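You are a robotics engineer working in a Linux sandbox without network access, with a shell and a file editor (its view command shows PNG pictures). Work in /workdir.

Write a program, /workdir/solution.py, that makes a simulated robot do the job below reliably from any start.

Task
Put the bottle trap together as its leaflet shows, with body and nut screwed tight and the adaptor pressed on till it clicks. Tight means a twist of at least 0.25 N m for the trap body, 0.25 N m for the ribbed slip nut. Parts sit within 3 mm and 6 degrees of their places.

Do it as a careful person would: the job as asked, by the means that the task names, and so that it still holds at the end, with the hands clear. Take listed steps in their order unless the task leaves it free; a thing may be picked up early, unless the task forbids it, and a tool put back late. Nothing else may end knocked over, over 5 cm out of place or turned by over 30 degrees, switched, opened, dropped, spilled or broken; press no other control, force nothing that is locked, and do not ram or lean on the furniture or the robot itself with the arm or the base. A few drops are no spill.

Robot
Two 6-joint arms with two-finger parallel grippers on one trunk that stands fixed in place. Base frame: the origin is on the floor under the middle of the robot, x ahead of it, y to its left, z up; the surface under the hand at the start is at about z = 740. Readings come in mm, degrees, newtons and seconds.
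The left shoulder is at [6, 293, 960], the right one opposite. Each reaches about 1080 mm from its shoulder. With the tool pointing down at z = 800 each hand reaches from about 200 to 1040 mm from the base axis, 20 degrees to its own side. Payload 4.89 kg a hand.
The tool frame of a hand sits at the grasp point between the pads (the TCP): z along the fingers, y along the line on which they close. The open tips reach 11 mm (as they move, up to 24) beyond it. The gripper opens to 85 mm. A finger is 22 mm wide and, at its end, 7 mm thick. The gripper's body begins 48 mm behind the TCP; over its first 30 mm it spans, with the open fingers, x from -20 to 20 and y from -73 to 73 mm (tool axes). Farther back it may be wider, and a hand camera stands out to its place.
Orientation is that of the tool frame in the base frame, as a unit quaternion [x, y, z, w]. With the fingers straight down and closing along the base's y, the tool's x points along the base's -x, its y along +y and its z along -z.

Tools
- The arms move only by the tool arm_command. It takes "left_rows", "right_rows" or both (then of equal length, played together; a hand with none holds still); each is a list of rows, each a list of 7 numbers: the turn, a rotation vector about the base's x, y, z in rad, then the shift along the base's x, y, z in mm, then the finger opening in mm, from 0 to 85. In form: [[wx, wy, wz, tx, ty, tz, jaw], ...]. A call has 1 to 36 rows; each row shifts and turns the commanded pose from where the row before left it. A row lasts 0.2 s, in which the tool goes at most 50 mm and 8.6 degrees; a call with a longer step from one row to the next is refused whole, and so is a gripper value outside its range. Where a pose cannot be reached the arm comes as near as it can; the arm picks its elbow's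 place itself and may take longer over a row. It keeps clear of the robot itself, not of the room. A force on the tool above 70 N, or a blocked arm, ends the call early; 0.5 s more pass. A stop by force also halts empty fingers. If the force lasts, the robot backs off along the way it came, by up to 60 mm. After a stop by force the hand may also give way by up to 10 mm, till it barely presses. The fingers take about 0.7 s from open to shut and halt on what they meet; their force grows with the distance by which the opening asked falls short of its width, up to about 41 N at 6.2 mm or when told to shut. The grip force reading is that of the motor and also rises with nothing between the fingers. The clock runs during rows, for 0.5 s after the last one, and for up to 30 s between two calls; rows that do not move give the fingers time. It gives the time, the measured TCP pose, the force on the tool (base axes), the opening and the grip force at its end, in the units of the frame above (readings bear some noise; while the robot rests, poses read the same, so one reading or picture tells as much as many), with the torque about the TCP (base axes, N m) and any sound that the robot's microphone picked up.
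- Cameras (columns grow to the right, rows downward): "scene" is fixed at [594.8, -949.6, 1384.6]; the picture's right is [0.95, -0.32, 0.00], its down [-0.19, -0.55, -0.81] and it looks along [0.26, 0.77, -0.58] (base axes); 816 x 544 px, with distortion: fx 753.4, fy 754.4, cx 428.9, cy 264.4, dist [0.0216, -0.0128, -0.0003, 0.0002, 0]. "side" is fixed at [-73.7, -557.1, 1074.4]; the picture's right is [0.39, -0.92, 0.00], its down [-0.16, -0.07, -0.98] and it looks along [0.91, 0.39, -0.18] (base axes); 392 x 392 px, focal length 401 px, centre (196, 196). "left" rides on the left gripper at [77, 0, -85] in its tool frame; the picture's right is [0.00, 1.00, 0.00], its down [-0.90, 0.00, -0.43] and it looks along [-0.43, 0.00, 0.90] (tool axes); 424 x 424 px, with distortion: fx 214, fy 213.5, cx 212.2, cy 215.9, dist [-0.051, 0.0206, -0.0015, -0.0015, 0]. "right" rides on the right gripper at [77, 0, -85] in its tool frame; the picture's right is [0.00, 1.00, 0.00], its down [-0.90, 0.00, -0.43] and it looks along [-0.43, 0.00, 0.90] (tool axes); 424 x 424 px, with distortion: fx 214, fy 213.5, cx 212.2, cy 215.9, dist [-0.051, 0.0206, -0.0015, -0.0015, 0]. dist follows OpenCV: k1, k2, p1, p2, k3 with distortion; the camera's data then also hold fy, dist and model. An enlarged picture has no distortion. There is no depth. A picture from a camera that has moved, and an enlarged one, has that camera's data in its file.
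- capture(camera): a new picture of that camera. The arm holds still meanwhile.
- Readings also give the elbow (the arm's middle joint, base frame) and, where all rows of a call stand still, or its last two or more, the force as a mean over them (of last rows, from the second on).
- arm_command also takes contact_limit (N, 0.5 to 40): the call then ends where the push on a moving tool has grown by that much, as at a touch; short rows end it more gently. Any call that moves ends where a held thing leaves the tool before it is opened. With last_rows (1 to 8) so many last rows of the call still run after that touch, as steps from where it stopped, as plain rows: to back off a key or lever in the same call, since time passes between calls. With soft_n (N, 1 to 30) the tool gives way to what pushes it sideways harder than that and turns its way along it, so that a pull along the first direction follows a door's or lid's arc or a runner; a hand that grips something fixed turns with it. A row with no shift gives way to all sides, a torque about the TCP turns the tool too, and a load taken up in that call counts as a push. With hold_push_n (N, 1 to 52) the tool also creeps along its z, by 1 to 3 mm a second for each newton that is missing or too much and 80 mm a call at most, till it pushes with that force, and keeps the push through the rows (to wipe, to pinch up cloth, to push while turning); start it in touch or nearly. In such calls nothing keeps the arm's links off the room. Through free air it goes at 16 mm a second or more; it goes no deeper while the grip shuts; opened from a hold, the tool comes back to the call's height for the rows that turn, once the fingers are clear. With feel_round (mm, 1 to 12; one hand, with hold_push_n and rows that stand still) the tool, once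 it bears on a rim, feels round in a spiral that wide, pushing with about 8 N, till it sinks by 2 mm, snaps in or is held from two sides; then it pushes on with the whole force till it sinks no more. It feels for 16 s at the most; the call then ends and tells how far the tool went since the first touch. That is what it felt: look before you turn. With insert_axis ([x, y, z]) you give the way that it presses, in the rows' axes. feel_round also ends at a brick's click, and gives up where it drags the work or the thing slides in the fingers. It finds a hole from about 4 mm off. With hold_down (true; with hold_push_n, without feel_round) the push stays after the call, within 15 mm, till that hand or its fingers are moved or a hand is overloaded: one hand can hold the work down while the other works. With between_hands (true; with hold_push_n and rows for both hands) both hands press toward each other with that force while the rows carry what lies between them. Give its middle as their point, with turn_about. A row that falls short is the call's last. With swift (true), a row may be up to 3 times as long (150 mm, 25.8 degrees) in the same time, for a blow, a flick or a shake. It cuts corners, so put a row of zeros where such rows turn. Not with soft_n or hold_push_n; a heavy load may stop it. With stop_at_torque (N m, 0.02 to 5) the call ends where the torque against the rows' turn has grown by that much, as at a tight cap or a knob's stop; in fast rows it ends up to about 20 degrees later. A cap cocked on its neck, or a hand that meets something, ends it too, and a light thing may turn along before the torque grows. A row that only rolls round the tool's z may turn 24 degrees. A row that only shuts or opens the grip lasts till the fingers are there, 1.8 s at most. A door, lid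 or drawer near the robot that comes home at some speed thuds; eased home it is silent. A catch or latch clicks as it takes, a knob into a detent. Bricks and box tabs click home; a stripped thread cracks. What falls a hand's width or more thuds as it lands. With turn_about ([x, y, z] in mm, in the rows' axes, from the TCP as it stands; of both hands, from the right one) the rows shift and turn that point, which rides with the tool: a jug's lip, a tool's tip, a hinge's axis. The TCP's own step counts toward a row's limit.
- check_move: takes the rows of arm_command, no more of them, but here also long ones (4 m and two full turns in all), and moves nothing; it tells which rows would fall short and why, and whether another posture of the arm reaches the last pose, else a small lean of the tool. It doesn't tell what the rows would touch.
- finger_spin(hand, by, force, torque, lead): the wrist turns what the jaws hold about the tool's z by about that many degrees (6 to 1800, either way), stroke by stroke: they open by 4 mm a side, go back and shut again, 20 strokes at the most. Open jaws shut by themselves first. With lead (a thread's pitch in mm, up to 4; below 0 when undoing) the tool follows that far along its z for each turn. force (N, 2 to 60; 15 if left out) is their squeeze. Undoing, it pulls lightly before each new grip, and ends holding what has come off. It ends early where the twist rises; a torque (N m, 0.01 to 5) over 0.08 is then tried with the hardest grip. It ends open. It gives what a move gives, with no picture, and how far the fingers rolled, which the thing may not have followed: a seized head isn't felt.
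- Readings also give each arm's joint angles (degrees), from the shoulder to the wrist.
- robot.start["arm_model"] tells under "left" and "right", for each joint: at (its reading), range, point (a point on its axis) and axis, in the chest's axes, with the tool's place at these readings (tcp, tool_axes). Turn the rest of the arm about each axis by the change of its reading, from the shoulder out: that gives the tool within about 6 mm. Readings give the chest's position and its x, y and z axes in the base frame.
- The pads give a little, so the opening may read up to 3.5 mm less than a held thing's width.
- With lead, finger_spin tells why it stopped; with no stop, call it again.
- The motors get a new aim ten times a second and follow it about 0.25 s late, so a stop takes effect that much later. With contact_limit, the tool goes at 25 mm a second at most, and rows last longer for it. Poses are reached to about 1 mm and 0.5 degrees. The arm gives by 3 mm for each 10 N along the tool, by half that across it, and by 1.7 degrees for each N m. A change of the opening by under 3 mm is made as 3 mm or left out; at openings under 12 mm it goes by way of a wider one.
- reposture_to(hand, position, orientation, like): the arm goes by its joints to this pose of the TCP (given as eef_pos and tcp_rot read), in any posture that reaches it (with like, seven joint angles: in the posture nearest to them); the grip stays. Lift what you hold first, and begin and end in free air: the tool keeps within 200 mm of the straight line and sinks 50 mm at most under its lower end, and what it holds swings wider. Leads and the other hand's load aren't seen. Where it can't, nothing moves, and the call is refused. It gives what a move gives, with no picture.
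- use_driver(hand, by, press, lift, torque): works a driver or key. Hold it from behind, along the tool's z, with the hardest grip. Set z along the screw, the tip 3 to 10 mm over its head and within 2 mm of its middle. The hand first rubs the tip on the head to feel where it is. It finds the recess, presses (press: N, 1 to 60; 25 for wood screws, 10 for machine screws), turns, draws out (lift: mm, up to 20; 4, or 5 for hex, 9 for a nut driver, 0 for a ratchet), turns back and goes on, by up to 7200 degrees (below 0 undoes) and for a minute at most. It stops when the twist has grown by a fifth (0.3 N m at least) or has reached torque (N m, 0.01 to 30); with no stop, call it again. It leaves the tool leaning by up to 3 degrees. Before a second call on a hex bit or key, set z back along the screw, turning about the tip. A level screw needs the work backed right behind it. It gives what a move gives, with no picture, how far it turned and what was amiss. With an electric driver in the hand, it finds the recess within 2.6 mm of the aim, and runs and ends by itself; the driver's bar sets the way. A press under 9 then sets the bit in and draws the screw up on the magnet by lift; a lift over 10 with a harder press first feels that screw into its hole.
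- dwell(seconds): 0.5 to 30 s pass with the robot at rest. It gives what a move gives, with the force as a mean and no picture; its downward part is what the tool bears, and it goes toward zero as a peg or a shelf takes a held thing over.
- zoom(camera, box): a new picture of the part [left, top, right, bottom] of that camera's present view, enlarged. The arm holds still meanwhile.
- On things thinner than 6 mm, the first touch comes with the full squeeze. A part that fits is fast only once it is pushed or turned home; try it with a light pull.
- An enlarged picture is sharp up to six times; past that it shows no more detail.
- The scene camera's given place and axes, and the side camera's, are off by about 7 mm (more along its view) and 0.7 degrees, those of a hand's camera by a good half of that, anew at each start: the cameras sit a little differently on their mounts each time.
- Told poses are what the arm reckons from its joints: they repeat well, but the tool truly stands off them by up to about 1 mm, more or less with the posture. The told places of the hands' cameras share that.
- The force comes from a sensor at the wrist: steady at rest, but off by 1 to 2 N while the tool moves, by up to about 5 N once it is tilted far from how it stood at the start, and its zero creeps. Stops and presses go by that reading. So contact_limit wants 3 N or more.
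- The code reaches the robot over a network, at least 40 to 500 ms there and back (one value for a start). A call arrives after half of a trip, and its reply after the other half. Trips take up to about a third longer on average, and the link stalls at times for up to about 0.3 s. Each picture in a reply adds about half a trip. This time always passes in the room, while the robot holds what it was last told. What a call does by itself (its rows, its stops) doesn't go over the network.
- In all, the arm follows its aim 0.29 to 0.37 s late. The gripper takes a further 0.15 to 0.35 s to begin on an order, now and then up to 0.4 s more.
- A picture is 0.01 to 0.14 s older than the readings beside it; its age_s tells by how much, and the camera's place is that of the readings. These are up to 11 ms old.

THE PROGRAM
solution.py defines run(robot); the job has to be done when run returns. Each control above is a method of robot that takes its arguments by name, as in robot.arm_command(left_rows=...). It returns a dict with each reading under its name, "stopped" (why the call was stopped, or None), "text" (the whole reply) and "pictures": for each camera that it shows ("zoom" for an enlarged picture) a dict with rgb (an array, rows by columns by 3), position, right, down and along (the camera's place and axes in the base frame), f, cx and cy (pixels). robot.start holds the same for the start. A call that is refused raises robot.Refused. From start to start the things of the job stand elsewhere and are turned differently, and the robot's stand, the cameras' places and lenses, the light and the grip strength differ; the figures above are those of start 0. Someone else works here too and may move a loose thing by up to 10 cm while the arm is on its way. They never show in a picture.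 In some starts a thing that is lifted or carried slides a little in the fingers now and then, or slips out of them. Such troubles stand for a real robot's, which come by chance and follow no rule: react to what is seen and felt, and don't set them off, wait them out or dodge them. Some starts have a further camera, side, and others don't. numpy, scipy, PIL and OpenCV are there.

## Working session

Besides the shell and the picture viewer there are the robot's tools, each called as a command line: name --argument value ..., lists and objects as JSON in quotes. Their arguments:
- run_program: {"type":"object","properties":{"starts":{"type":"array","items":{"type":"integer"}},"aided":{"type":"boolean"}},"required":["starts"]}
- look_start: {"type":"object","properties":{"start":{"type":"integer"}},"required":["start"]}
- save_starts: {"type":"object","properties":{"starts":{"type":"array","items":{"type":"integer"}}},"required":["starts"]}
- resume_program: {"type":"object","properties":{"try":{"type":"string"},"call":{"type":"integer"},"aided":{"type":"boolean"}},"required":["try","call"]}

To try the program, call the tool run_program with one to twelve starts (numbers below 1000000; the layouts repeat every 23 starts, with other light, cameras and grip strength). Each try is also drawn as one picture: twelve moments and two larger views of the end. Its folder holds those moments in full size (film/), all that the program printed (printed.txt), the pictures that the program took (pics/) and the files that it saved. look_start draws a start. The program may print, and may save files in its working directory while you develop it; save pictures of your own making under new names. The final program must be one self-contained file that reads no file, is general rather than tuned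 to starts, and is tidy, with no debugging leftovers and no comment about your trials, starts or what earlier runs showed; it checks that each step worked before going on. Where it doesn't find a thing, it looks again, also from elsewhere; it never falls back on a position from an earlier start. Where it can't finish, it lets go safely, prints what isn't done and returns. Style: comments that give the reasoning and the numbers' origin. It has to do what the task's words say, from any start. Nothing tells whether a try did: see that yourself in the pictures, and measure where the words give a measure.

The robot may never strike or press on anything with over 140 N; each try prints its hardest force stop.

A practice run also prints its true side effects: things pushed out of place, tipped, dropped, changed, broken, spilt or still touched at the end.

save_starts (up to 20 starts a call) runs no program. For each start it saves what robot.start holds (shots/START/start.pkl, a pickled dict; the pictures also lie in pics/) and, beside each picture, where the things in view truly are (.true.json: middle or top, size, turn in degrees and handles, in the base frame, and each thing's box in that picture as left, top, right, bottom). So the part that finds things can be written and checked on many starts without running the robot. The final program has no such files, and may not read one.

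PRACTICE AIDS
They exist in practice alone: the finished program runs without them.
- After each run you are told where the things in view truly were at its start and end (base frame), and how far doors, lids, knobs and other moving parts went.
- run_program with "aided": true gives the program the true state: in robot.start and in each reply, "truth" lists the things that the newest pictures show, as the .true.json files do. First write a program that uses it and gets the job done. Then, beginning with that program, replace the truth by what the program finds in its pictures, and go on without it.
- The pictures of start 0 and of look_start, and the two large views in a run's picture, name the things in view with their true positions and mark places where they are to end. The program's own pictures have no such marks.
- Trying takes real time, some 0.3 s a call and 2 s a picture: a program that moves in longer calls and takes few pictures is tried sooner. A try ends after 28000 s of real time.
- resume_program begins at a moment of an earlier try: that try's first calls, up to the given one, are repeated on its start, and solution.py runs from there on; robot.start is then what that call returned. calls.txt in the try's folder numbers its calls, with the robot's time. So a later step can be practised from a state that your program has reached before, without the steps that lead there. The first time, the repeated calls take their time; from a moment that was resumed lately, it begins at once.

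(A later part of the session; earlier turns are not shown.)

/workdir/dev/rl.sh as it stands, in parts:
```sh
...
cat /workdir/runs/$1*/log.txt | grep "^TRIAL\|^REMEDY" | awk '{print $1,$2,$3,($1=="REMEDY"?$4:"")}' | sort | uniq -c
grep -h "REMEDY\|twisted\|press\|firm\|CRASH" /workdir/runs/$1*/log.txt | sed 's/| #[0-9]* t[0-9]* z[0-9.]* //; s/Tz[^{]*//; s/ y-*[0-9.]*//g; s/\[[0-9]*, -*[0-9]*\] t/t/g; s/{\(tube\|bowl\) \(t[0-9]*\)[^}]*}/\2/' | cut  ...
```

run_program --starts '[3010,2041,2042,2043,2044,2045]' --aided true

```text
start 3010: the program ran to its end; ended at 659 s after 279 calls; force stops 0; side effects: none; picture: runs/053_start3010/film.png
truly, at the start (base frame, mm): trap bowl middle [800.0, -333.0, 768.0], turned -40.0 degrees; scrap sieve middle [801.0, -189.0, 775.0], turned -20.0 degrees; bowl seal middle [646.0, -212.0, 743.0], turned -156.0 degrees; inlet tube middle [871.0, -435.0, 785.0], turned 114.0 degrees; tube washer middle [937.0, -241.0, 743.0], turned -133.0 degrees; trap body middle [958.0, -375.0, 780.0], turned 127.0 degrees; ribbed slip nut middle [750.0, -392.0, 752.0], turned -29.0 degrees; waste adaptor middle [680.0, -312.0, 758.0], turned 67.0 degrees; wooden linen tray middle [608.0, -566.0, 751.0], turned -135.0 degrees; hand towel middle [410.0, -668.0, 760.0], its own corners [[505.0, -706.0, 741.0], [473.0, -614.0, 741.0], [255.0, -668.0, 741.0], [425.0, -650.0, 768.0]], 24% lying open
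truly, at the end (base frame, mm): trap bowl middle [693.0, -201.0, 768.0], turned -24.0 degrees; scrap sieve middle [693.0, -201.0, 779.0], turned -99.0 degrees; bowl seal middle [692.0, -201.0, 777.0], turned -118.0 degrees; inlet tube middle [693.0, -202.0, 884.0], turned 98.0 degrees; tube washer middle [692.0, -202.0, 864.0], turned -142.0 degrees; trap body middle [699.0, -189.0, 821.0], turned 62.0 degrees; ribbed slip nut middle [693.0, -201.0, 860.0], turned -37.0 degrees; waste adaptor middle [693.0, -202.0, 931.0], turned 83.0 degrees; wooden linen tray middle [608.0, -566.0, 751.0], turned -135.0 degrees
The seal does not show at its seat.

start 2041: the program ran to its end; ended at 1352 s after 777 calls; force stops 0; side effects: trap washer is still touched; picture: runs/053_start2041/film.png
truly, at the start (base frame, mm): trap bowl middle [757.0, 336.0, 768.0], turned 128.0 degrees; scrap sieve middle [609.0, 458.0, 775.0], turned -96.0 degrees; bowl seal middle [732.0, 477.0, 743.0], turned 70.0 degrees; inlet tube middle [602.0, 211.0, 785.0], turned -31.0 degrees; tube washer middle [710.0, 258.0, 743.0], turned 7.0 degrees; trap body middle [536.0, 424.0, 780.0], turned -96.0 degrees; ribbed slip nut middle [618.0, 379.0, 752.0], turned 158.0 degrees; waste adaptor middle [530.0, 231.0, 758.0], turned -9.0 degrees; wooden linen tray middle [680.0, 30.0, 751.0], turned -90.0 degrees; hand towel middle [612.0, -183.0, 760.0], its own corners [[706.0, -142.0, 741.0], [619.0, -99.0, 741.0], [503.0, -292.0, 741.0], [610.0, -159.0, 768.0]], 24% lying open
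truly, at the end (base frame, mm): trap bowl middle [460.0, 324.0, 768.0], turned 126.0 degrees; scrap sieve middle [460.0, 324.0, 779.0], turned -175.0 degrees; bowl seal middle [460.0, 324.0, 777.0], turned -33.0 degrees; inlet tube middle [461.0, 325.0, 884.0], turned -28.0 degrees; tube washer middle [353.0, -9.0, 1036.0], turned -100.0 degrees; trap body middle [474.0, 324.0, 821.0], turned 2.0 degrees; ribbed slip nut middle [618.0, 379.0, 752.0], turned 158.0 degrees; waste adaptor middle [530.0, 231.0, 758.0], turned -9.0 degrees; hand towel middle [612.0, -183.0, 760.0], its own corners [[706.0, -142.0, 741.0], [619.0, -99.0, 741.0], [503.0, -292.0, 741.0], [610.0, -159.0, 768.0]], 24% lying open; wooden linen tray middle [680.0, 30.0, 751.0], turned -90.0 degrees
The seal does not show at its seat.
The washer does not show at its seat.
The washer does not show at its seat.
The washer does not show at its seat.
The washer does not show at its seat.
The washer does not show at its seat.
Trying again: the washer is not on the trap.
The washer does not show at its seat.
The washer does not show at its seat.
The washer does not show at its seat.
The washer does not show at its seat.
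The washer does not show at its seat.
Trying again: the washer is not on the trap.
The washer does not show at its seat.
The washer does not show at its seat.
The washer does not show at its seat.
The washer does not show at its seat.
The washer does not show at its seat.
Trying again: the washer is not on the trap.
The washer does not show at its seat.
The washer does not show at its seat.
The washer does not show at its seat.
The washer does not show at its seat.
The washer does not show at its seat.
Trying again: the washer is not on the trap.
The washer does not show at its seat.
The washer does not show at its seat.
The washer does not show at its seat.
The washer does not show at its seat.
The washer does not show at its seat.
Trying again: the washer is not on the trap.
The washer does not show at its seat.
The washer does not show at its seat.
The washer does not show at its seat.
The washer does not show at its seat.
The washer does not show at its seat.
Trying again: the washer is not on the trap.
The washer does not show at its seat.
The washer does not show at its seat.
The washer does not show at its seat.
The washer does not show at its seat.
The washer does not show at its seat.
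Trying again: the washer is not on the trap.
The washer does not show at its seat.
The washer does not show at its seat.
The washer does not show at its seat.
The washer does not show at its seat.
The washer does not show at its seat.
Trying again: the washer is not on the trap.
The washer does not show at its seat.
The washer does not show at its seat.
The washer does not show at its seat.
The washer does not show at its seat.
The washer does not show at its seat.
Not done: fit the washer, fit the nut, fit the adaptor, leave the trap standing. Reason: the washer is not on the trap.

start 2042: the program ran to its end; ended at 922 s after 521 calls; force stops 0; side effects: none; picture: runs/053_start2042/film.png
truly, at the start (base frame, mm): trap bowl middle [766.0, -191.0, 768.0], turned -39.0 degrees; scrap sieve middle [932.0, -316.0, 775.0], turned 63.0 degrees; bowl seal middle [870.0, -116.0, 743.0], turned 74.0 degrees; inlet tube middle [982.0, -199.0, 785.0], turned -33.0 degrees; tube washer middle [907.0, -411.0, 743.0], turned 96.0 degrees; trap body middle [842.0, -291.0, 780.0], turned 37.0 degrees; ribbed slip nut middle [848.0, -497.0, 752.0], turned -118.0 degrees; waste adaptor middle [700.0, -261.0, 758.0], turned -97.0 degrees; wooden linen tray middle [643.0, -530.0, 751.0], turned -135.0 degrees; hand towel middle [445.0, -633.0, 760.0], its own corners [[540.0, -670.0, 741.0], [509.0, -578.0, 741.0], [290.0, -633.0, 741.0], [461.0, -614.0, 768.0]], 24% lying open
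truly, at the end (base frame, mm): trap bowl middle [740.0, -161.0, 768.0], turned -39.0 degrees; scrap sieve middle [739.0, -161.0, 779.0], turned -12.0 degrees; bowl seal middle [737.0, -158.0, 792.0], turned 71.0 degrees; inlet tube middle [982.0, -199.0, 785.0], turned -33.0 degrees; tube washer middle [907.0, -411.0, 743.0], turned 96.0 degrees; trap body middle [891.0, -262.0, 780.0], turned 51.0 degrees; ribbed slip nut middle [848.0, -497.0, 752.0], turned -118.0 degrees; waste adaptor middle [700.0, -261.0, 758.0], turned -97.0 degrees; wooden linen tray middle [643.0, -530.0, 751.0], turned -135.0 degrees
Trying again: the body catches on its way down.
Trying again: the body catches on its way down.
Trying again: the body catches on its way down.
Trying again: the body catches on its way down.
Trying again: the body catches on its way down.
Trying again: the body catches on its way down.
Trying again: the body catches on its way down.
Trying again: the body catches on its way down.
Not done: fit the body, fit the tube, fit the washer, fit the nut, fit the adaptor, leave the trap standing. Reason: the body catches on its way down.

start 2043: the program ran to its end; ended at 682 s after 319 calls; force stops 0; side effects: none; picture: runs/053_start2043/film.png
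truly, at the start (base frame, mm): trap bowl middle [808.0, -245.0, 768.0], turned -20.0 degrees; scrap sieve middle [1046.0, -437.0, 775.0], turned 5.0 degrees; bowl seal middle [942.0, -300.0, 743.0], turned 130.0 degrees; inlet tube middle [857.0, -554.0, 785.0], turned 148.0 degrees; tube washer middle [813.0, -438.0, 743.0], turned -57.0 degrees; trap body middle [881.0, -165.0, 780.0], turned 173.0 degrees; ribbed slip nut middle [835.0, -359.0, 752.0], turned -146.0 degrees; waste adaptor middle [688.0, -360.0, 758.0], turned 136.0 degrees; wooden linen tray middle [679.0, -637.0, 751.0], turned -135.0 degrees
truly, at the end (base frame, mm): trap bowl middle [782.0, -252.0, 768.0], turned -23.0 degrees; scrap sieve middle [782.0, -252.0, 779.0], turned -75.0 degrees; bowl seal middle [782.0, -253.0, 777.0], turned 134.0 degrees; inlet tube middle [782.0, -252.0, 884.0], turned 113.0 degrees; tube washer middle [782.0, -253.0, 864.0], turned -52.0 degrees; trap body middle [781.0, -238.0, 821.0], turned 93.0 degrees; ribbed slip nut middle [782.0, -252.0, 860.0], turned 138.0 degrees; waste adaptor middle [782.0, -252.0, 931.0], turned 136.0 degrees; wooden linen tray middle [679.0, -637.0, 751.0], turned -135.0 degrees
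The seal does not show at its seat.
Trying again: something has been moved.
The washer does not show at its seat.
The washer does not show at its seat.
The washer does not show at its seat.

start 2044: the program ran to its end; ended at 787 s after 375 calls; force stops 0; side effects: none; picture: runs/053_start2044/film.png
truly, at the start (base frame, mm): trap bowl middle [800.0, -333.0, 768.0], turned -40.0 degrees; scrap sieve middle [801.0, -189.0, 775.0], turned -20.0 degrees; bowl seal middle [646.0, -212.0, 743.0], turned -156.0 degrees; inlet tube middle [871.0, -435.0, 785.0], turned 114.0 degrees; tube washer middle [937.0, -241.0, 743.0], turned -133.0 degrees; trap body middle [958.0, -375.0, 780.0], turned 127.0 degrees; ribbed slip nut middle [750.0, -392.0, 752.0], turned -29.0 degrees; waste adaptor middle [680.0, -312.0, 758.0], turned 67.0 degrees; hand towel middle [410.0, -668.0, 760.0], its own corners [[505.0, -706.0, 741.0], [473.0, -614.0, 741.0], [255.0, -668.0, 741.0], [425.0, -650.0, 768.0]], 24% lying open; wooden linen tray middle [608.0, -566.0, 751.0], turned -135.0 degrees
truly, at the end (base frame, mm): trap bowl middle [696.0, -199.0, 768.0], turned -22.0 degrees; scrap sieve middle [696.0, -199.0, 779.0], turned -113.0 degrees; bowl seal middle [696.0, -200.0, 777.0], turned -116.0 degrees; inlet tube middle [696.0, -199.0, 884.0], turned 83.0 degrees; tube washer middle [696.0, -199.0, 864.0], turned -127.0 degrees; trap body middle [687.0, -188.0, 821.0], turned 128.0 degrees; ribbed slip nut middle [696.0, -199.0, 860.0], turned -105.0 degrees; waste adaptor middle [696.0, -199.0, 931.0], turned 82.0 degrees; wooden linen tray middle [608.0, -566.0, 751.0], turned -135.0 degrees
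Trying again: the body catches on its way down.
Trying again: the body catches on its way down.
The washer does not show at its seat.

start 2045: the program ran to its end; ended at 580 s after 258 calls; force stops 0; side effects: none; picture: runs/053_start2045/film.png
truly, at the start (base frame, mm): trap bowl middle [664.0, -326.0, 768.0], turned 86.0 degrees; scrap sieve middle [804.0, -217.0, 775.0], turned 24.0 degrees; bowl seal middle [810.0, -77.0, 743.0], turned -138.0 degrees; inlet tube middle [818.0, -321.0, 785.0], turned -66.0 degrees; tube washer middle [753.0, -389.0, 743.0], turned 4.0 degrees; trap body middle [950.0, -213.0, 780.0], turned -44.0 degrees; ribbed slip nut middle [921.0, -357.0, 752.0], turned -49.0 degrees; waste adaptor middle [761.0, -130.0, 758.0], turned 45.0 degrees; hand towel middle [410.0, -668.0, 760.0], its own corners [[505.0, -706.0, 741.0], [473.0, -614.0, 741.0], [255.0, -668.0, 741.0], [425.0, -650.0, 768.0]], 24% lying open; wooden linen tray middle [608.0, -566.0, 751.0], turned -135.0 degrees
truly, at the end (base frame, mm): trap bowl middle [617.0, -274.0, 768.0], turned 88.0 degrees; scrap sieve middle [617.0, -273.0, 779.0], turned -81.0 degrees; bowl seal middle [617.0, -273.0, 777.0], turned 134.0 degrees; inlet tube middle [617.0, -274.0, 884.0], turned -109.0 degrees; tube washer middle [618.0, -274.0, 864.0], turned 8.0 degrees; trap body middle [605.0, -282.0, 821.0], turned -145.0 degrees; ribbed slip nut middle [617.0, -274.0, 860.0], turned -25.0 degrees; waste adaptor middle [617.0, -274.0, 931.0], turned 15.0 degrees; wooden linen tray middle [608.0, -566.0, 751.0], turned -135.0 degrees
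The seal does not show at its seat.
The washer does not show at its seat.
```

```bash
cd /workdir/dev && cp final_039.py ../solution.py; grep -h "hanging\|coax\|CRASH" ../runs/053*/log.txt | sed 's/| #[0-9]* t[0-9]* z[0-9.]* //; s/Tz[^{]*//; s/ y-*[0-9.]*//g; s/\[[0-9]*, -*[0-9]*\] t/t/g; s/{\(tube\|bowl\) \(t[0-9]*\)[^}]*}/\2/' | cut -c1-100; ls ../runs/053_start3010/state*
```

```text
 hanging (0.62 0.49 [ 1.65 0.19 -8.37] 21.93) v17
 coax twisted -1.00 F[0.5, 0.3, 0.3] t0 {seal t0 [774, 781]}
 hanging (0.70 0.92 [-0.22 -1.36 -6.7 ] 26.27) v38
 coax twisted 5.51 F[0.3, 2.9, 9.7] t1 {washer t1 [928, 936]}
 hanging (0.66 0.76 [-1.4 -2.54 -7.77] 34.80) v40
 coax drawn 1.72 F[-0.7, 0.5, 0.3] t0 {washer t28 [912, 942]}
 hanging (0.81 0.91 [-1.22 -0.61 -7.18] 27.47) v42
 coax twisted 5.75 F[0.4, 3.3, 9.7] t1 {washer t2 [928, 936]}
 coax tamp F[-0.8, 0.6, -0.6] {washer t36 [909, 944]}
 coax tamp F[-1.1, 0.3, 1.1] {washer t53 [901, 948]}
 hanging (0.22 0.15 [ 1.87 -1.84 -11.91] 31.66) v46
 coax twisted 5.33 F[-0.9, 1.7, 4.3] t0 {washer t7 [927, 940]}
 hanging (0.20 0.37 [ -3.62 0.9 -10.54] 17.82) v48
 coax drawn 10.19 F[-0.8, 1, 1] t1 {washer t46 [903, 946]}
 hanging (0.43 0.69 [ -8.4 -7.76 -10.18] 12.84) v50
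 coax twisted 1.47 F[-0.6, 0.8, -0.2] t0 {washer t86 [886, 939]}
 coax tamp F[-0.8, 1.3, 0.3] {washer t156 [777, 801]}
 coax tamp F[-0.3, 0.8, -0.2] {washer t156 [777, 801]}
 hanging (0.23 0.00 [ 1.83 -1.59 -11.81] 32.59) v54
 coax twisted -0.26 F[-0.1, 1.1, 0.2] t0 {washer t156 [777, 801]}
 hanging (0.24 0.00 [ 3.23 0.95 -12.57] 42.01) v56
 coax drawn 2.40 F[-0.7, 0.5, -0.2] t0 {washer t156 [777, 801]}
 hanging (0.22 0.00 [ 2.86 0.44 -13.26] 39.80) v58
 coax twisted -0.17 F[-0.7, 0.3, 0.6] t0 {washer t156 [777, 801]}
 coax tamp F[-0.4, 1.3, -0.3] {washer t156 [777, 801]}
 coax tamp F[-1, 1.1, 0.4] {washer t156 [777, 801]}
 hanging (0.21 0.00 [ 3.82 -2.21 -10.57] 30.49) v62
 coax twisted 0.53 F[0, 1, 0.4] t0 {washer t156 [777, 801]}
 hanging (0.25 0.00 [ -2.49 -1.14 -11.72] 41.44) v64
 coax drawn 2.43 F[-0.5, 0.4, 0.7] t0 {washer t156 [777, 801]}
 hanging (0.23 0.00 [ 2.25 -1.97 -12.23] 40.99) v66
 coax twisted 0.31 F[-0.3, 1.3, 0.5] t0 {washer t156 [777, 801]}
 coax tamp F[-0.4, 0.7, 0.1] {washer t156 [777, 801]}
 coax tamp F[-0.8, 0.5, 0.9] {washer t156 [777, 801]}
 hanging (0.23 0.00 [ 1.95 -1.66 -11.74] 31.99) v70
 coax twisted -0.21 F[-0.2, 1.1, 0.9] t0 {washer t156 [777, 801]}
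 hanging (0.23 0.00 [ 2.85 0.86 -12.24] 41.08) v72
 coax drawn 2.78 F[-0.6, 1, 0.6] t0 {washer t156 [777, 801]}
 hanging (0.22 0.00 [ -1.69 0.32 -12.39] 33.19) v74
 coax twisted -0.27 F[-0.7, 1, 0.6] t0 {washer t156 [777, 801]}
 coax tamp F[-0.3, 0.4, 0.5] {washer t156 [777, 801]}
 coax tamp F[-0.8, 1.2, 0.7] {washer t156 [777, 801]}
 hanging (0.24 0.00 [ 1.79 -1.88 -11.95] 31.72) v78
 coax twisted 0.20 F[-0.4, 0.7, 0.9] t0 {washer t156 [777, 801]}
 hanging (0.23 0.00 [-1.71 1.9 -7.92] 38.75) v80
 coax drawn 2.21 F[-1.1, 0.3, 0.1] t0 {washer t156 [777, 801]}
 hanging (0.25 0.00 [ 3.07 -0.26 -13.93] 42.54) v82
 coax twisted -0.48 F[-0.6, 0.1, 2.1] t0 {washer t156 [777, 801]}
 coax tamp F[-0.4, -0.1, 0.4] {washer t156 [777, 801]}
 coax tamp F[-0.6, 0, 0.9] {washer t156 [777, 801]}
 hanging (0.23 0.00 [ 1.88 -1.93 -11.9 ] 31.83) v86
 coax twisted 0.22 F[-0.5, 0.5, 0.4] t0 {washer t156 [777, 801]}
 hanging (0.22 0.00 [ -2.71 1.67 -10.57] 38.62) v88
 coax drawn 2.32 F[0, 1.2, 0.4] t0 {washer t156 [777, 801]}
 hanging (0.26 0.00 [ 1.01 -1.01 -12.44] 33.94) v90
 coax twisted -0.67 F[-0.3, 0.6, 2.3] t0 {washer t156 [777, 801]}
 coax tamp F[-0.4, 1.2, 1.1] {washer t156 [777, 801]}
 coax tamp F[-0.4, 1, 0.2] {washer t156 [777, 801]}
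 hanging (0.23 0.00 [ 1.9 -1.86 -11.81] 32.32) v94
 coax twisted -0.45 F[-0.3, 1.3, 0.8] t0 {washer t156 [777, 801]}
 hanging (0.24 0.00 [-1.98 2.07 -7.74] 39.33) v96
 coax drawn 1.80 F[0, 1.9, 0.1] t0 {washer t156 [777, 801]}
 hanging (0.24 0.00 [ 0.01 -6.56 -4.25] 14.94) v98
 coax twisted -0.10 F[0.3, 1.6, 0.7] t0 {washer t156 [777, 801]}
 coax tamp F[0.1, 0.5, 0.3] {washer t156 [777, 801]}
 coax tamp F[-0.3, 0.9, 0.5] {washer t156 [777, 801]}
 hanging (0.22 0.00 [ 1.81 -1.76 -11.88] 32.12) v102
 coax twisted 0.74 F[-0.2, 1.3, 0.8] t0 {washer t156 [777, 801]}
 hanging (0.24 0.00 [ 1.98 1.66 -12.37] 41.71) v104
 coax drawn 2.24 F[-0.1, 0.7, 0.4] t0 {washer t156 [777, 801]}
 hanging (0.22 0.00 [ 2.21 -1.68 -12.17] 40.62) v106
 coax twisted -0.30 F[-0.5, 1.4, 1.6] t0 {washer t156 [777, 801]}
 coax tamp F[0.3, 1.1, 0.5] {washer t156 [777, 801]}
 coax tamp F[-0.2, 1, 0.7] {washer t156 [777, 801]}
 hanging (0.59 0.64 [-0.15 0.82 -6.17] 21.01) v18
 coax twisted -2.60 F[-0.3, -0.3, -1] t0 {seal t0 [774, 781]}
 hanging (0.76 0.65 [ 0.66 -0.91 -5.4 ] 28.09) v39
 coax twisted 5.00 F[-2.2, -0.1, 8.1] t2 {washer t3 [927, 936]}
 hanging (0.74 0.76 [ 0.69 -0.72 -5.54] 26.87) v41
 coax drawn 2.20 F[-0.5, -0.2, -0.4] t0 {washer t21 [916, 938]}
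 hanging (0.77 0.63 [ 0.25 -0.64 -5.77] 21.33) v43
 coax twisted -0.40 F[-0.2, -0.1, 0] t0 {washer t0 [861, 868]}
 hanging (0.75 0.96 [ 0. -0.16 -6.88] 19.76) v54
 coax twisted 0.12 F[-0.8, -0.6, 2.7] t4 {washer t14 [861, 879]}
 hanging (0.31 0.34 [ 0.01 -1.68 -13.17] 16.89) v14
 coax twisted -2.00 F[0.2, -0.4, 0] t0 {seal t0 [774, 781]}
 hanging (0.68 0.69 [ 0.34 0.04 -5.88] 22.40) v35
 coax twisted -0.39 F[0.3, -0.2, 0] t0 {washer t0 [861, 868]}
 hanging (0.33 0.37 [ 1.39 0.03 -13.06] 12.96) v15
 coax twisted -1.59 F[0.2, -0.2, 0.3] t0 {seal t0 [774, 781]}
../runs/053_start3010/state101_3.pkl
../runs/053_start3010/state114_3.pkl
../runs/053_start3010/state148_4.pkl
../runs/053_start3010/state172_4.pkl
../runs/053_start3010/state191_5.pkl
../runs/053_start3010/state195_5.pkl
../runs/053_start3010/state214_6.pkl
../runs/053_start3010/state218_6.pkl
../runs/053_start3010/state237_7.pkl
../runs/053_start3010/state245_7.pkl
../runs/053_start3010/state263_8.pkl
../runs/053_start3010/state60_1.pkl
../runs/053_start3010/state81_2.pkl
../runs/053_start3010/state85_2.pkl
```

```bash
cd /workdir; cmp dev/final_039.py solution.py && echo same; ls dev dev/src; ls runs | tail -20; wc -l dev/src/*; diff -r dev/src dev/src_039 | head -400
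```

```text
same
dev:
St.pkl
V.pkl
ba.py
ba2.py
build.sh
common.py
det.pkl
devlog.py
ed.py
exp1.py
final_036.py
final_039.py
geofit.py
lg.sh
lib.py
m1.png
m2.png
mini.py
mk3.py
mont.py
ov0.png
ov1.png
ov2.png
ov3.png
overview.py
rect.py
rl.sh
rr.py
shapes_old.py
show.py
slips.py
src
src_039
src_old1
src_old2
src_old3
src_old4
t_box.py
t_c16.py
t_cal.py
t_col.py
t_det.py
t_det2.py
t_gone.py
t_lie.py
t_list.py
t_mat.py
t_out.py
t_plan.py
t_ring.py
t_ring2.py
t_seat.py
t_stand.py
t_stand2.py
t_stand3.py
t_two.py
t_v.py
tri.py
v.py
x1.py
x2.py
x3.py
x3_body.py
x3_state.txt
x4.py
x5.py

dev/src:
00_head.py
20_shapes.py
30_vision.py
35_arm.py
40_room.py
60_job.py
70_assembly.py
047_start19
047_start3
047_start7
048_start12
048_start18
048_start3
049_start26
049_start3
049_start41
050_start12
050_start3
050_start41
051_start3010
052_start3010
053_start2041
053_start2042
053_start2043
053_start2044
053_start2045
053_start3010
  114 dev/src/00_head.py
  181 dev/src/20_shapes.py
  247 dev/src/30_vision.py
  251 dev/src/35_arm.py
  217 dev/src/40_room.py
  361 dev/src/60_job.py
  466 dev/src/70_assembly.py
 1837 total
diff -r dev/src/00_head.py dev/src_039/00_head.py
30,33d29
< class OutOfReach(Setback):
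<     """The arm fell short of a pose."""
< 
< 
diff -r dev/src/35_arm.py dev/src_039/35_arm.py
41c41
<     """A hand as something that is in the way or in the view, like a Solid; limbs are points along its arm."""
---
>     """A hand as something that is in the way or in the view, like a Solid."""
45,46c45
<     def __init__(self, gap, limbs=None):
<         self.limbs = limbs
---
>     def __init__(self, gap):
157c156
<                 raise OutOfReach("the arm could not reach a pose")
---
>                 raise Setback("the arm could not reach a pose")
diff -r dev/src/40_room.py dev/src_039/40_room.py
149,157d148
< 
<         def from_hand(points, first=0):
<             x, y, z = pose.into(points).T
<             folded = np.column_stack([x, np.abs(y), z])[:, None]
<             return length(folded - folded.clip(low[first:], high[first:])).min()
< 
<         for other_arm in (hand.limbs for hand, _ in self.hands if hand.limbs is not None):
<             spare.append(length(other_arm[:, None] - limbs).min() - 2 * LIMB_RADIUS - 12)
<             spare.append(from_hand(other_arm) - LIMB_RADIUS - 12)
162c153,156
<             spare.append(from_hand(points, 3 if solid is target else 0) - margin)
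---
>             local = pose.into(points)
>             folded = np.column_stack([local[:, 0], np.abs(local[:, 1]), local[:, 2]])[:, None]
>             first = 3 if solid is target else 0
>             spare.append(length(folded - folded.clip(low[first:], high[first:])).min() - margin)
165c159
<                 spare.append(length(points[::2, None] - pose.out(load[::3])).min() - margin - 2)
---
>                 spare.append(length(local[::2, None] - load[::3]).min() - margin - 2)
diff -r dev/src/60_job.py dev/src_039/60_job.py
112,114c112,113
<         height = self.headroom if over_trap else TABLE if self.held else SKYLINE
<         for way in (-arm.pose.z, UP, unit(UP + 0.3 * unit((arm.base - arm.pose.p) * [1, 1, 0]))):
<             rise = height - self.level(arm.pose)
---
>         rise = (self.headroom if over_trap else TABLE if self.held else SKYLINE) - self.level(arm.pose)
>         for way in (-arm.pose.z, unit(UP + 0.3 * unit((arm.base - arm.pose.p) * [1, 1, 0]))):
117,118c116
<                 with suppress(OutOfReach):
<                     return arm.move(goal, step=10.0 if self.held else 25.0)
---
>                 return arm.move(goal, step=10.0 if self.held else 25.0)
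diff -r dev/src/70_assembly.py dev/src_039/70_assembly.py
149c149
<         self.bench.hands = [(Hand(helper.gap, helper.limbs(dock.pose)), helper.pose)]
---
>         self.bench.hands = [(Hand(helper.gap), helper.pose)]
335,378c335,342
<     def hanging(self, ring):
<         """The middle of the rim that a ring has to pass, and the ring's likeliest placement if it hangs there."""
<         mate, trap = MATES[ring], self.things[self.trap]
<         neck = trap + SEATS[mate] * trap.z
<         rim, ticks = neck.at(mate.height), span(ring.radius / 2, 2.0)
<         picture = self.arm.picture(surround(ring, Frame(rim - 6 * UP), 16))
<         turns = [Frame(R=about("z", yaw) @ about("y", tilt)) for yaw, tilt in grid(range(0, 360, 20), range(8, 41, 8))]
<         found = search(picture, ring, rim + grid(ticks, ticks, range(-12, 1, 2)), np.array([3, 3, 3, 6, 6, 1]),
<                        [(mate, neck)], turns, count=2)
<         LOG("   hanging", found and (found[0].support, found[0].colour, found[0].frame.p - rim, found[0].frame.tilt), V=(picture, found and found[0]))
<         return rim, found[0].frame if found else Frame(rim)
< 
<     def touch_down(self, point, gap, closing):
<         """Bring the fingertips down to a point, closing along a direction; tells whether they met something."""
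<         poses = [self.arm.posed(point + tip_depth(gap) * UP, roll) for roll in span(90, 10)]
<         pose = max(poses, key=lambda pose: abs(pose.y @ closing))
<         self.travel(self.levelled(pose, self.headroom), gap)
<         self.arm.tare()
<         return self.arm.feel(pose, step=2.0, limit=6.0)
< 
<     def unhook(self, ring):
<         """Free a ring that hangs on a rim: 10 N on its high side rock it level, and a twist works it over."""
<         arm = self.arm
<         rim, seen = self.hanging(ring)
<         # At a tilt of 25 degrees, the top face of the high side begins 8 mm within the ring's radius.
<         if self.touch_down(np.array([*seen.p[:2], rim[2]]), 2 * ring.radius - 17, seen.z):
<             arm.shift(UP * (arm.push - 10) / STIFFNESS, step=2.0)
<             LOG("   firm", self.level(arm.pose) - rim[2], S=arm, T=(self.robot, ring.name, MATES[ring].name))
<             arm.move(*(arm.posed(arm.pose.p, arm.roll(arm.pose) + twist) for twist in (22, -22)))
<         LOG("   coax twisted", self.level(arm.pose) - rim[2], S=arm, T=(self.robot, ring.name, MATES[ring].name))
<         arm.ease()
< 
<     def draw_in(self, ring):
<         """Reach into a ring that hangs off to one side of a rim, and draw it to the middle."""
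<         arm, grip = self.arm, GRIPS[ring]
<         rim, seen = self.hanging(ring)
<         start = np.array([*seen.at(ring.height + 3)[:2], rim[2] + 2])
<         # With the fingers to either side of their way, the sieve's handle passes between them.
<         if not self.touch_down(start, grip.loose, np.cross(UP, start - rim)):
<             arm.shift((rim - start) * [1, 1, 0], step=3.0)
<             arm.fingers(grip.tight)
<             arm.fingers(grip.loose)
<         LOG("   coax drawn", self.level(arm.pose) - rim[2], S=arm, T=(self.robot, ring.name, MATES[ring].name))
<         arm.ease()
---
>     def spread(self, ring):
>         """Free a ring that hangs askew on a rim, by spreading it with a twist."""
>         arm, grip, mate = self.arm, GRIPS[ring], MATES[ring]
>         self.over_trap(SEATS[mate] + mate.height + 0.5, grip.loose, -45)
>         arm.fingers(grip.tight)
>         arm.move(arm.posed(arm.pose.p, 45))
>         arm.fingers(grip.loose)
>         LOG("   coax spread", S=arm, T=(self.robot, ring.name))
401c365
<             for remedy in (self.unhook, self.draw_in, self.unhook, self.tamp, self.miss):
---
>             for remedy in (self.spread, self.tamp, self.miss):
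```

```bash
cd /workdir/dev; cat src/00_head.py src/20_shapes.py
```

```text
"""Put the bottle trap together as its leaflet shows.

The parts are solids of revolution, found by fitting their edges to the hand camera's
pictures. The arm that is nearer to the mat stands the bowl by the table's edge, where the
other arm, the helper, holds it against the twist. Sieve, seal, body, tube, washer, nut
and adaptor then go on in that order, each checked by sight or by touch. When a part has
been moved, has slipped or has not gone home, it is looked for afresh and its step repeated.

Lengths are in mm, forces in N, twists in N m; angles are in degrees unless they are
rotation vectors.
"""

from contextlib import suppress
from copy import copy
from functools import partial

import cv2
import numpy as np
from scipy.optimize import least_squares
from scipy.spatial.transform import Rotation

TABLE = 740.0
UP = np.array([0.0, 0.0, 1.0])


class Setback(Exception):
    """A step went wrong in a way that a fresh look and another attempt may mend."""


class OutOfReach(Setback):
    """The arm fell short of a pose."""


# ---------------------------------------------------------------------------
# Geometry
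# ---------------------------------------------------------------------------

def length(v):
    return np.linalg.norm(v, axis=-1)


def unit(v):
    return v / (length(v)[..., None] + 1e-12)


def heading(v):
    return np.degrees(np.arctan2(v[1], v[0]))


def angle(a, b):
    return np.degrees(np.arctan2(length(np.cross(a, b)), np.dot(a, b)))


def rotation(vector):
    return cv2.Rodrigues(np.array(vector, float))[0]


def about(axis, degrees):
    return rotation(np.radians(degrees) * np.eye(3)["xyz".index(axis)])


def swing(a, b):
    """The least rotation that takes direction a to direction b."""
    axis = np.cross(a, b)
    if length(axis) < 1e-9:
        axis = np.cross(a, np.eye(3)[np.abs(a).argmin()])
    return rotation(np.radians(angle(a, b)) * unit(axis))


def grid(*ticks):
    return np.stack(np.meshgrid(*ticks, indexing="ij"), axis=-1).reshape(-1, len(ticks)).astype(float)


def span(half, step):
    return step * np.arange(-int(half / step), int(half / step) + 1)


def cheapest(options):
    """Of pairs of a cost and a choice, the choice that costs least."""
    return min(options, key=lambda option: option[0])[1]


class Frame:
    """A rigid placement, with origin p and the axes as the columns of R."""

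    def __init__(self, p=(0, 0, 0), R=np.eye(3)):
        self.p, self.R = np.array(p, float), R
        self.x, self.y, self.z = R.T

    def out(self, points):
        return np.asarray(points) @ self.R.T + self.p

    def into(self, points):
        return (np.asarray(points) - self.p) @ self.R

    def inverse(self):
        return Frame(-self.p @ self.R, self.R.T)

    def __matmul__(self, other):
        return Frame(self.out(other.p), self.R @ other.R)

    def __add__(self, shift):
        return Frame(self.p + shift, self.R)

    def at(self, height):
        return self.p + height * self.z

    @property
    def tilt(self):
        return angle(self.z, UP)

    @property
    def lies(self):
        return 45 < self.tilt < 135


# ---------------------------------------------------------------------------
# The parts as solids of revolution
# ---------------------------------------------------------------------------

class Shape:
    """A solid of revolution, given by its cross-section as (radius, height) corners.

    The corners run from the foot up the outside and down the inside.
    """

    def __init__(self, colour, *corners):
        self.colour = colour
        self.a = np.array(corners, float)
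        self.b = np.roll(self.a, -1, axis=0)
        self.radius, self.height = self.a.max(axis=0)

    def outline(self, eye, spacing):
        """Points and tangents of all that can show as an edge: corner circles and flanks."""
        points, tangents = [], []
        far, facing = np.hypot(eye[0], eye[1]) + 1e-9, np.arctan2(eye[1], eye[0])
        for (r, z), (r2, z2) in zip(self.a, self.b):
            if r > 0:
                t = facing + np.linspace(0, 2 * np.pi, max(8, int(2 * np.pi * r / spacing)), endpoint=False)
                points.append(np.stack([r * np.cos(t), r * np.sin(t), z + 0 * t], axis=1))
                tangents.append(np.stack([-np.sin(t), np.cos(t), 0 * t], axis=1))
            if abs(z2 - z) < 2 or r + r2 == 0:
                continue
            # A flank shows where the line of sight grazes it.
            graze = (r + (r2 - r) * (eye[2] - z) / (z2 - z)) / far
            if abs(graze) < 1:
                count = int(np.ceil(abs(z2 - z) / spacing))
                share = (np.arange(count)[:, None] + 0.5) / count
                for t in facing + np.arccos(graze) * np.array([-1, 1]):
                    run = np.array([(r2 - r) * np.cos(t), (r2 - r) * np.sin(t), z2 - z])
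                    points.append([r * np.cos(t), r * np.sin(t), z] + share * run)
                    tangents.append(np.tile(unit(run), (count, 1)))
        return np.vstack(points), np.vstack(tangents)

    def skin(self, spacing, least=0.0):
        """Points spread over the surface; with least, only on faces that wide and off their edges."""
        points = []
        for a, b in zip(self.a, self.b):
            count = int(np.ceil(length(b - a) / spacing)) * (length(b - a) >= least)
            for r, z in a + (np.arange(count)[:, None] + 0.5 * (least > 0)) / max(count, 1) * (b - a):
                t = np.linspace(0, 2 * np.pi, int(2 * np.pi * r / spacing) + 1, endpoint=False)
                points.append(np.stack([r * np.cos(t), r * np.sin(t), z + 0 * t], axis=1))
        return np.vstack(points)

    def hides(self, points, eye):
        """Which of the points have this solid between them and the eye."""
        d = unit(eye - points)
        d[np.abs(d[:, 2]) < 1e-6, 2] = 1e-6
        px, py, pz, dx, dy, dz = (v[:, None] for v in (*points.T, *d.T))
        rise = self.b[:, 1] - self.a[:, 1]
        rise = np.where(np.abs(rise) < 1e-3, 1e-3, rise)
        slope = (self.b[:, 0] - self.a[:, 0]) / rise
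        # Each side of the section sweeps a cone, which a ray meets at the roots of a quadratic.
        r0, dr = self.a[:, 0] + slope * (pz - self.a[:, 1]), slope * dz
        a, b, c = dx * dx + dy * dy - dr * dr + 1e-12, px * dx + py * dy - r0 * dr, px * px + py * py - r0 * r0
        square = b * b - a * c
        root = np.sqrt(np.maximum(square, 0))
        hit = np.zeros(len(points), bool)
        for t in ((-b - root) / a, (-b + root) / a):
            share = (pz + t * dz - self.a[:, 1]) / rise
            hit |= ((square > 0) & (t > 0.2) & (share >= 0) & (share <= 1)).any(axis=1)
        return hit


class Solid:
    """A part, or several parts joined: shapes, each with its placement."""

    def __init__(self, name, *pieces):
        self.name = name
        self.pieces = [piece if isinstance(piece, tuple) else (piece, Frame()) for piece in pieces]
        self.radius = self.pieces[0][0].radius
        skin = np.vstack([place.out(shape.skin(3.0)) for shape, place in self.pieces])
        self.height = skin[:, 2].max()
        self.reach = length(skin[:, :2]).max()
        upright = [(shape, place) for shape, place in self.pieces if place.tilt < 1]
        self.core = self if len(upright) == len(self.pieces) else Solid(name, *upright)
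        self.skin = skin[np.unique(np.round(skin / 7.0), axis=0, return_index=True)[1]]

    def resting(self, R):
        """The placement in which the solid, turned by R, stands on the level plane through the origin."""
        radii, heights = self.pieces[0][0].a.T
        return Frame((radii * length(R[:2, 2]) - heights * R[2, 2]).max().clip(0) * UP, R)

    def lying(self):
        """The turn at which it lies on its side: the one that brings its middle lowest."""
        turns = [about("y", tilt) for tilt in range(72, 109)]
        return min(turns, key=lambda R: self.resting(R).at(self.height / 2)[2])

    def hides(self, points, eye):
        return np.any([shape.hides(place.into(points), place.into(eye)) for shape, place in self.pieces], axis=0)

    def edges(self, frame, eye, spacing):
        """Points and tangents of the edges that show to an eye, with the solid placed at frame."""
        eye = frame.into(eye)
        lines = [(place, *shape.outline(place.into(eye), spacing)) for shape, place in self.pieces]
        points = np.vstack([place.out(p) for place, p, _ in lines])
        tangents = np.vstack([t @ place.R.T for place, _, t in lines])
        shown = ~self.hides(points, eye)
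        return frame.out(points[shown]), tangents[shown] @ frame.R.T


# Cross-sections measured in enlarged pictures of the parts, to about 0.2 mm.
BOWL = Solid("bowl", Shape(
    "white", (0, 0), (26, 0.5), (26, 30.3), (30, 30.3), (30, 33.8), (26, 33.8), (26, 55.2),
    (25.2, 56), (23.7, 56), (22.9, 55.2), (22.9, 4), (0, 4)))
SIEVE = Solid("sieve", Shape(
    "green", (0, 0), (22.1, 0), (22.1, 17.4), (19.3, 17.4), (19.3, 3.4), (5, 3.4), (5, 57),
    (8.5, 57), (8.5, 69), (7.5, 70), (0, 70)))
SEAL = Solid("seal", Shape(
    "black", (30, 0.5), (30, 6.2), (29.2, 7), (27.4, 7), (26.4, 6), (26.4, 0.8)))
BODY = Solid("body", Shape(
    "white", (26.5, 0), (30.3, 0), (30, 60), (27, 63), (20, 63), (20, 79.2), (19.2, 80),
    (17.7, 80), (16.5, 78.8), (16.5, 58), (13, 58), (13, 54.3), (26.5, 54.3)),
    (Shape("white", (13.2, 26), (16, 26), (16, 50.2), (18.9, 50.2), (18.9, 58.1), (13.2, 58.1)),
     Frame((0, 0, 37.8), about("y", 90))))
TUBE = Solid("tube", Shape(
    "grey", (13.4, 0), (16, 0), (16, 67.8), (16, 72.8), (16, 89), (15, 90), (13.4, 90)))
WASHER = Solid("washer", Shape(
    "blue", (19.8, 0.5), (19.8, 6.2), (19, 7), (17.4, 7), (16.35, 6), (16.35, 0.7)))
NUT = Solid("nut", Shape(
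    "white", (20.5, 1), (24.8, 0.5), (24.8, 21.5), (23.3, 23), (16.5, 23), (16.5, 20), (20.5, 20)))
ADAPTOR = Solid("adaptor", Shape(
    "black", (16.8, 0.6), (20.25, 0.6), (20.25, 16), (24.7, 18.7), (24.7, 35.6), (24.3, 36),
    (20.8, 36), (20.8, 20.4), (13.6, 20.4), (13.6, 16.3), (16.3, 16.3)))
PARTS = [BOWL, SIEVE, SEAL, BODY, TUBE, WASHER, NUT, ADAPTOR]  # in the leaflet's order
RINGS = [SEAL, WASHER]

# The height of each part's foot above the bowl's in the finished trap: where its section bears on those below.
SEATS = {BOWL: 0.0, SIEVE: 4.0, SEAL: 33.8, BODY: 41.0, TUBE: 99.0, WASHER: 121.0, NUT: 108.8, ADAPTOR: 172.7}


def joined(parts):
    """The trap as far as it is built from these parts."""
    return Solid("trap", *[(shape, place + SEATS[part] * UP) for part in parts for shape, place in part.pieces])


def surround(solid, frame, margin):
    """Points that enclose a placed solid with a margin."""
    return (frame.out(solid.skin[::4])[:, None] + margin * np.vstack([np.eye(3), -np.eye(3)])).reshape(-1, 3)


# ---------------------------------------------------------------------------
# Grips
# ---------------------------------------------------------------------------

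class Grip:
    """How a part is held: between the heights low and high, with the fingers width apart, off its axis by offset."""

    def __init__(self, low, high, width, offset=0.0, inside=False):
        self.low, self.high, self.width, self.offset, self.inside = low, high, width, offset, inside
        self.loose = width + (-10.0 if inside else 12.5 if offset else 16.0)
        # 9 mm short of the width gives the full squeeze; shutting further would flick a slipping part away.
        self.tight = width + 3.0 if inside else max(0.0, width - 9.0)

    def pose(self, spin, lean):
        """The tool in the part's frame. It leans about a point up the pads, which are 22 wide."""
        R, up = about("z", spin) @ about("y", 180 + lean), min(8.0, (self.high - self.low) / 2)
        cos, sin = np.cos(np.radians(lean)), np.sin(np.radians(lean))
        height = up * cos + (self.low + 11 * abs(sin) if cos > 0 else self.high - 11 * abs(sin))
        # A ring is so low that only the lower corners of leaning fingers get at it.
        corner = 11 * sin * unit(R[:, 0] * [1, 1, 0]) if self.offset else 0.0
        return Frame(height * UP + self.offset * R[:, 1] + corner - (tip_depth(self.width) - up) * R[:, 2], R)


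# On the four outer corners of the fingers the soft rings stay round and centre
# themselves. They stand out 3 mm under the tips, so that they are over their
# neck before the tips meet its rim. The nut is held high, to keep the palm off the tube.
GRIPS = {BOWL: Grip(43, 56, 52), SIEVE: Grip(55, 70, 17), SEAL: Grip(2.7, 7, 34.5, inside=True),
         BODY: Grip(65, 80, 39), TUBE: Grip(68, 90, 32), WASHER: Grip(3, 7, 10.7, inside=True),
         NUT: Grip(13.5, 22, 49), ADAPTOR: Grip(19, 36, 49)}
# A pinch of its wall makes a ring oval, but will do to move it, also with the hand leaning.
CARRYING = {**GRIPS, SEAL: Grip(1.5, 7, 4.5, offset=27), WASHER: Grip(1.5, 7, 4.5, offset=15.5), NUT: Grip(3, 22, 49)}
# For a part that has fallen so that its top cannot be got at.
BY_THE_FOOT = {BOWL: Grip(0, 26, 52), SIEVE: Grip(0, 19, 44), BODY: Grip(0, 16, 60.5), TUBE: Grip(0, 30, 32),
               NUT: Grip(0, 20, 49), ADAPTOR: Grip(0, 14, 40.5)}
```

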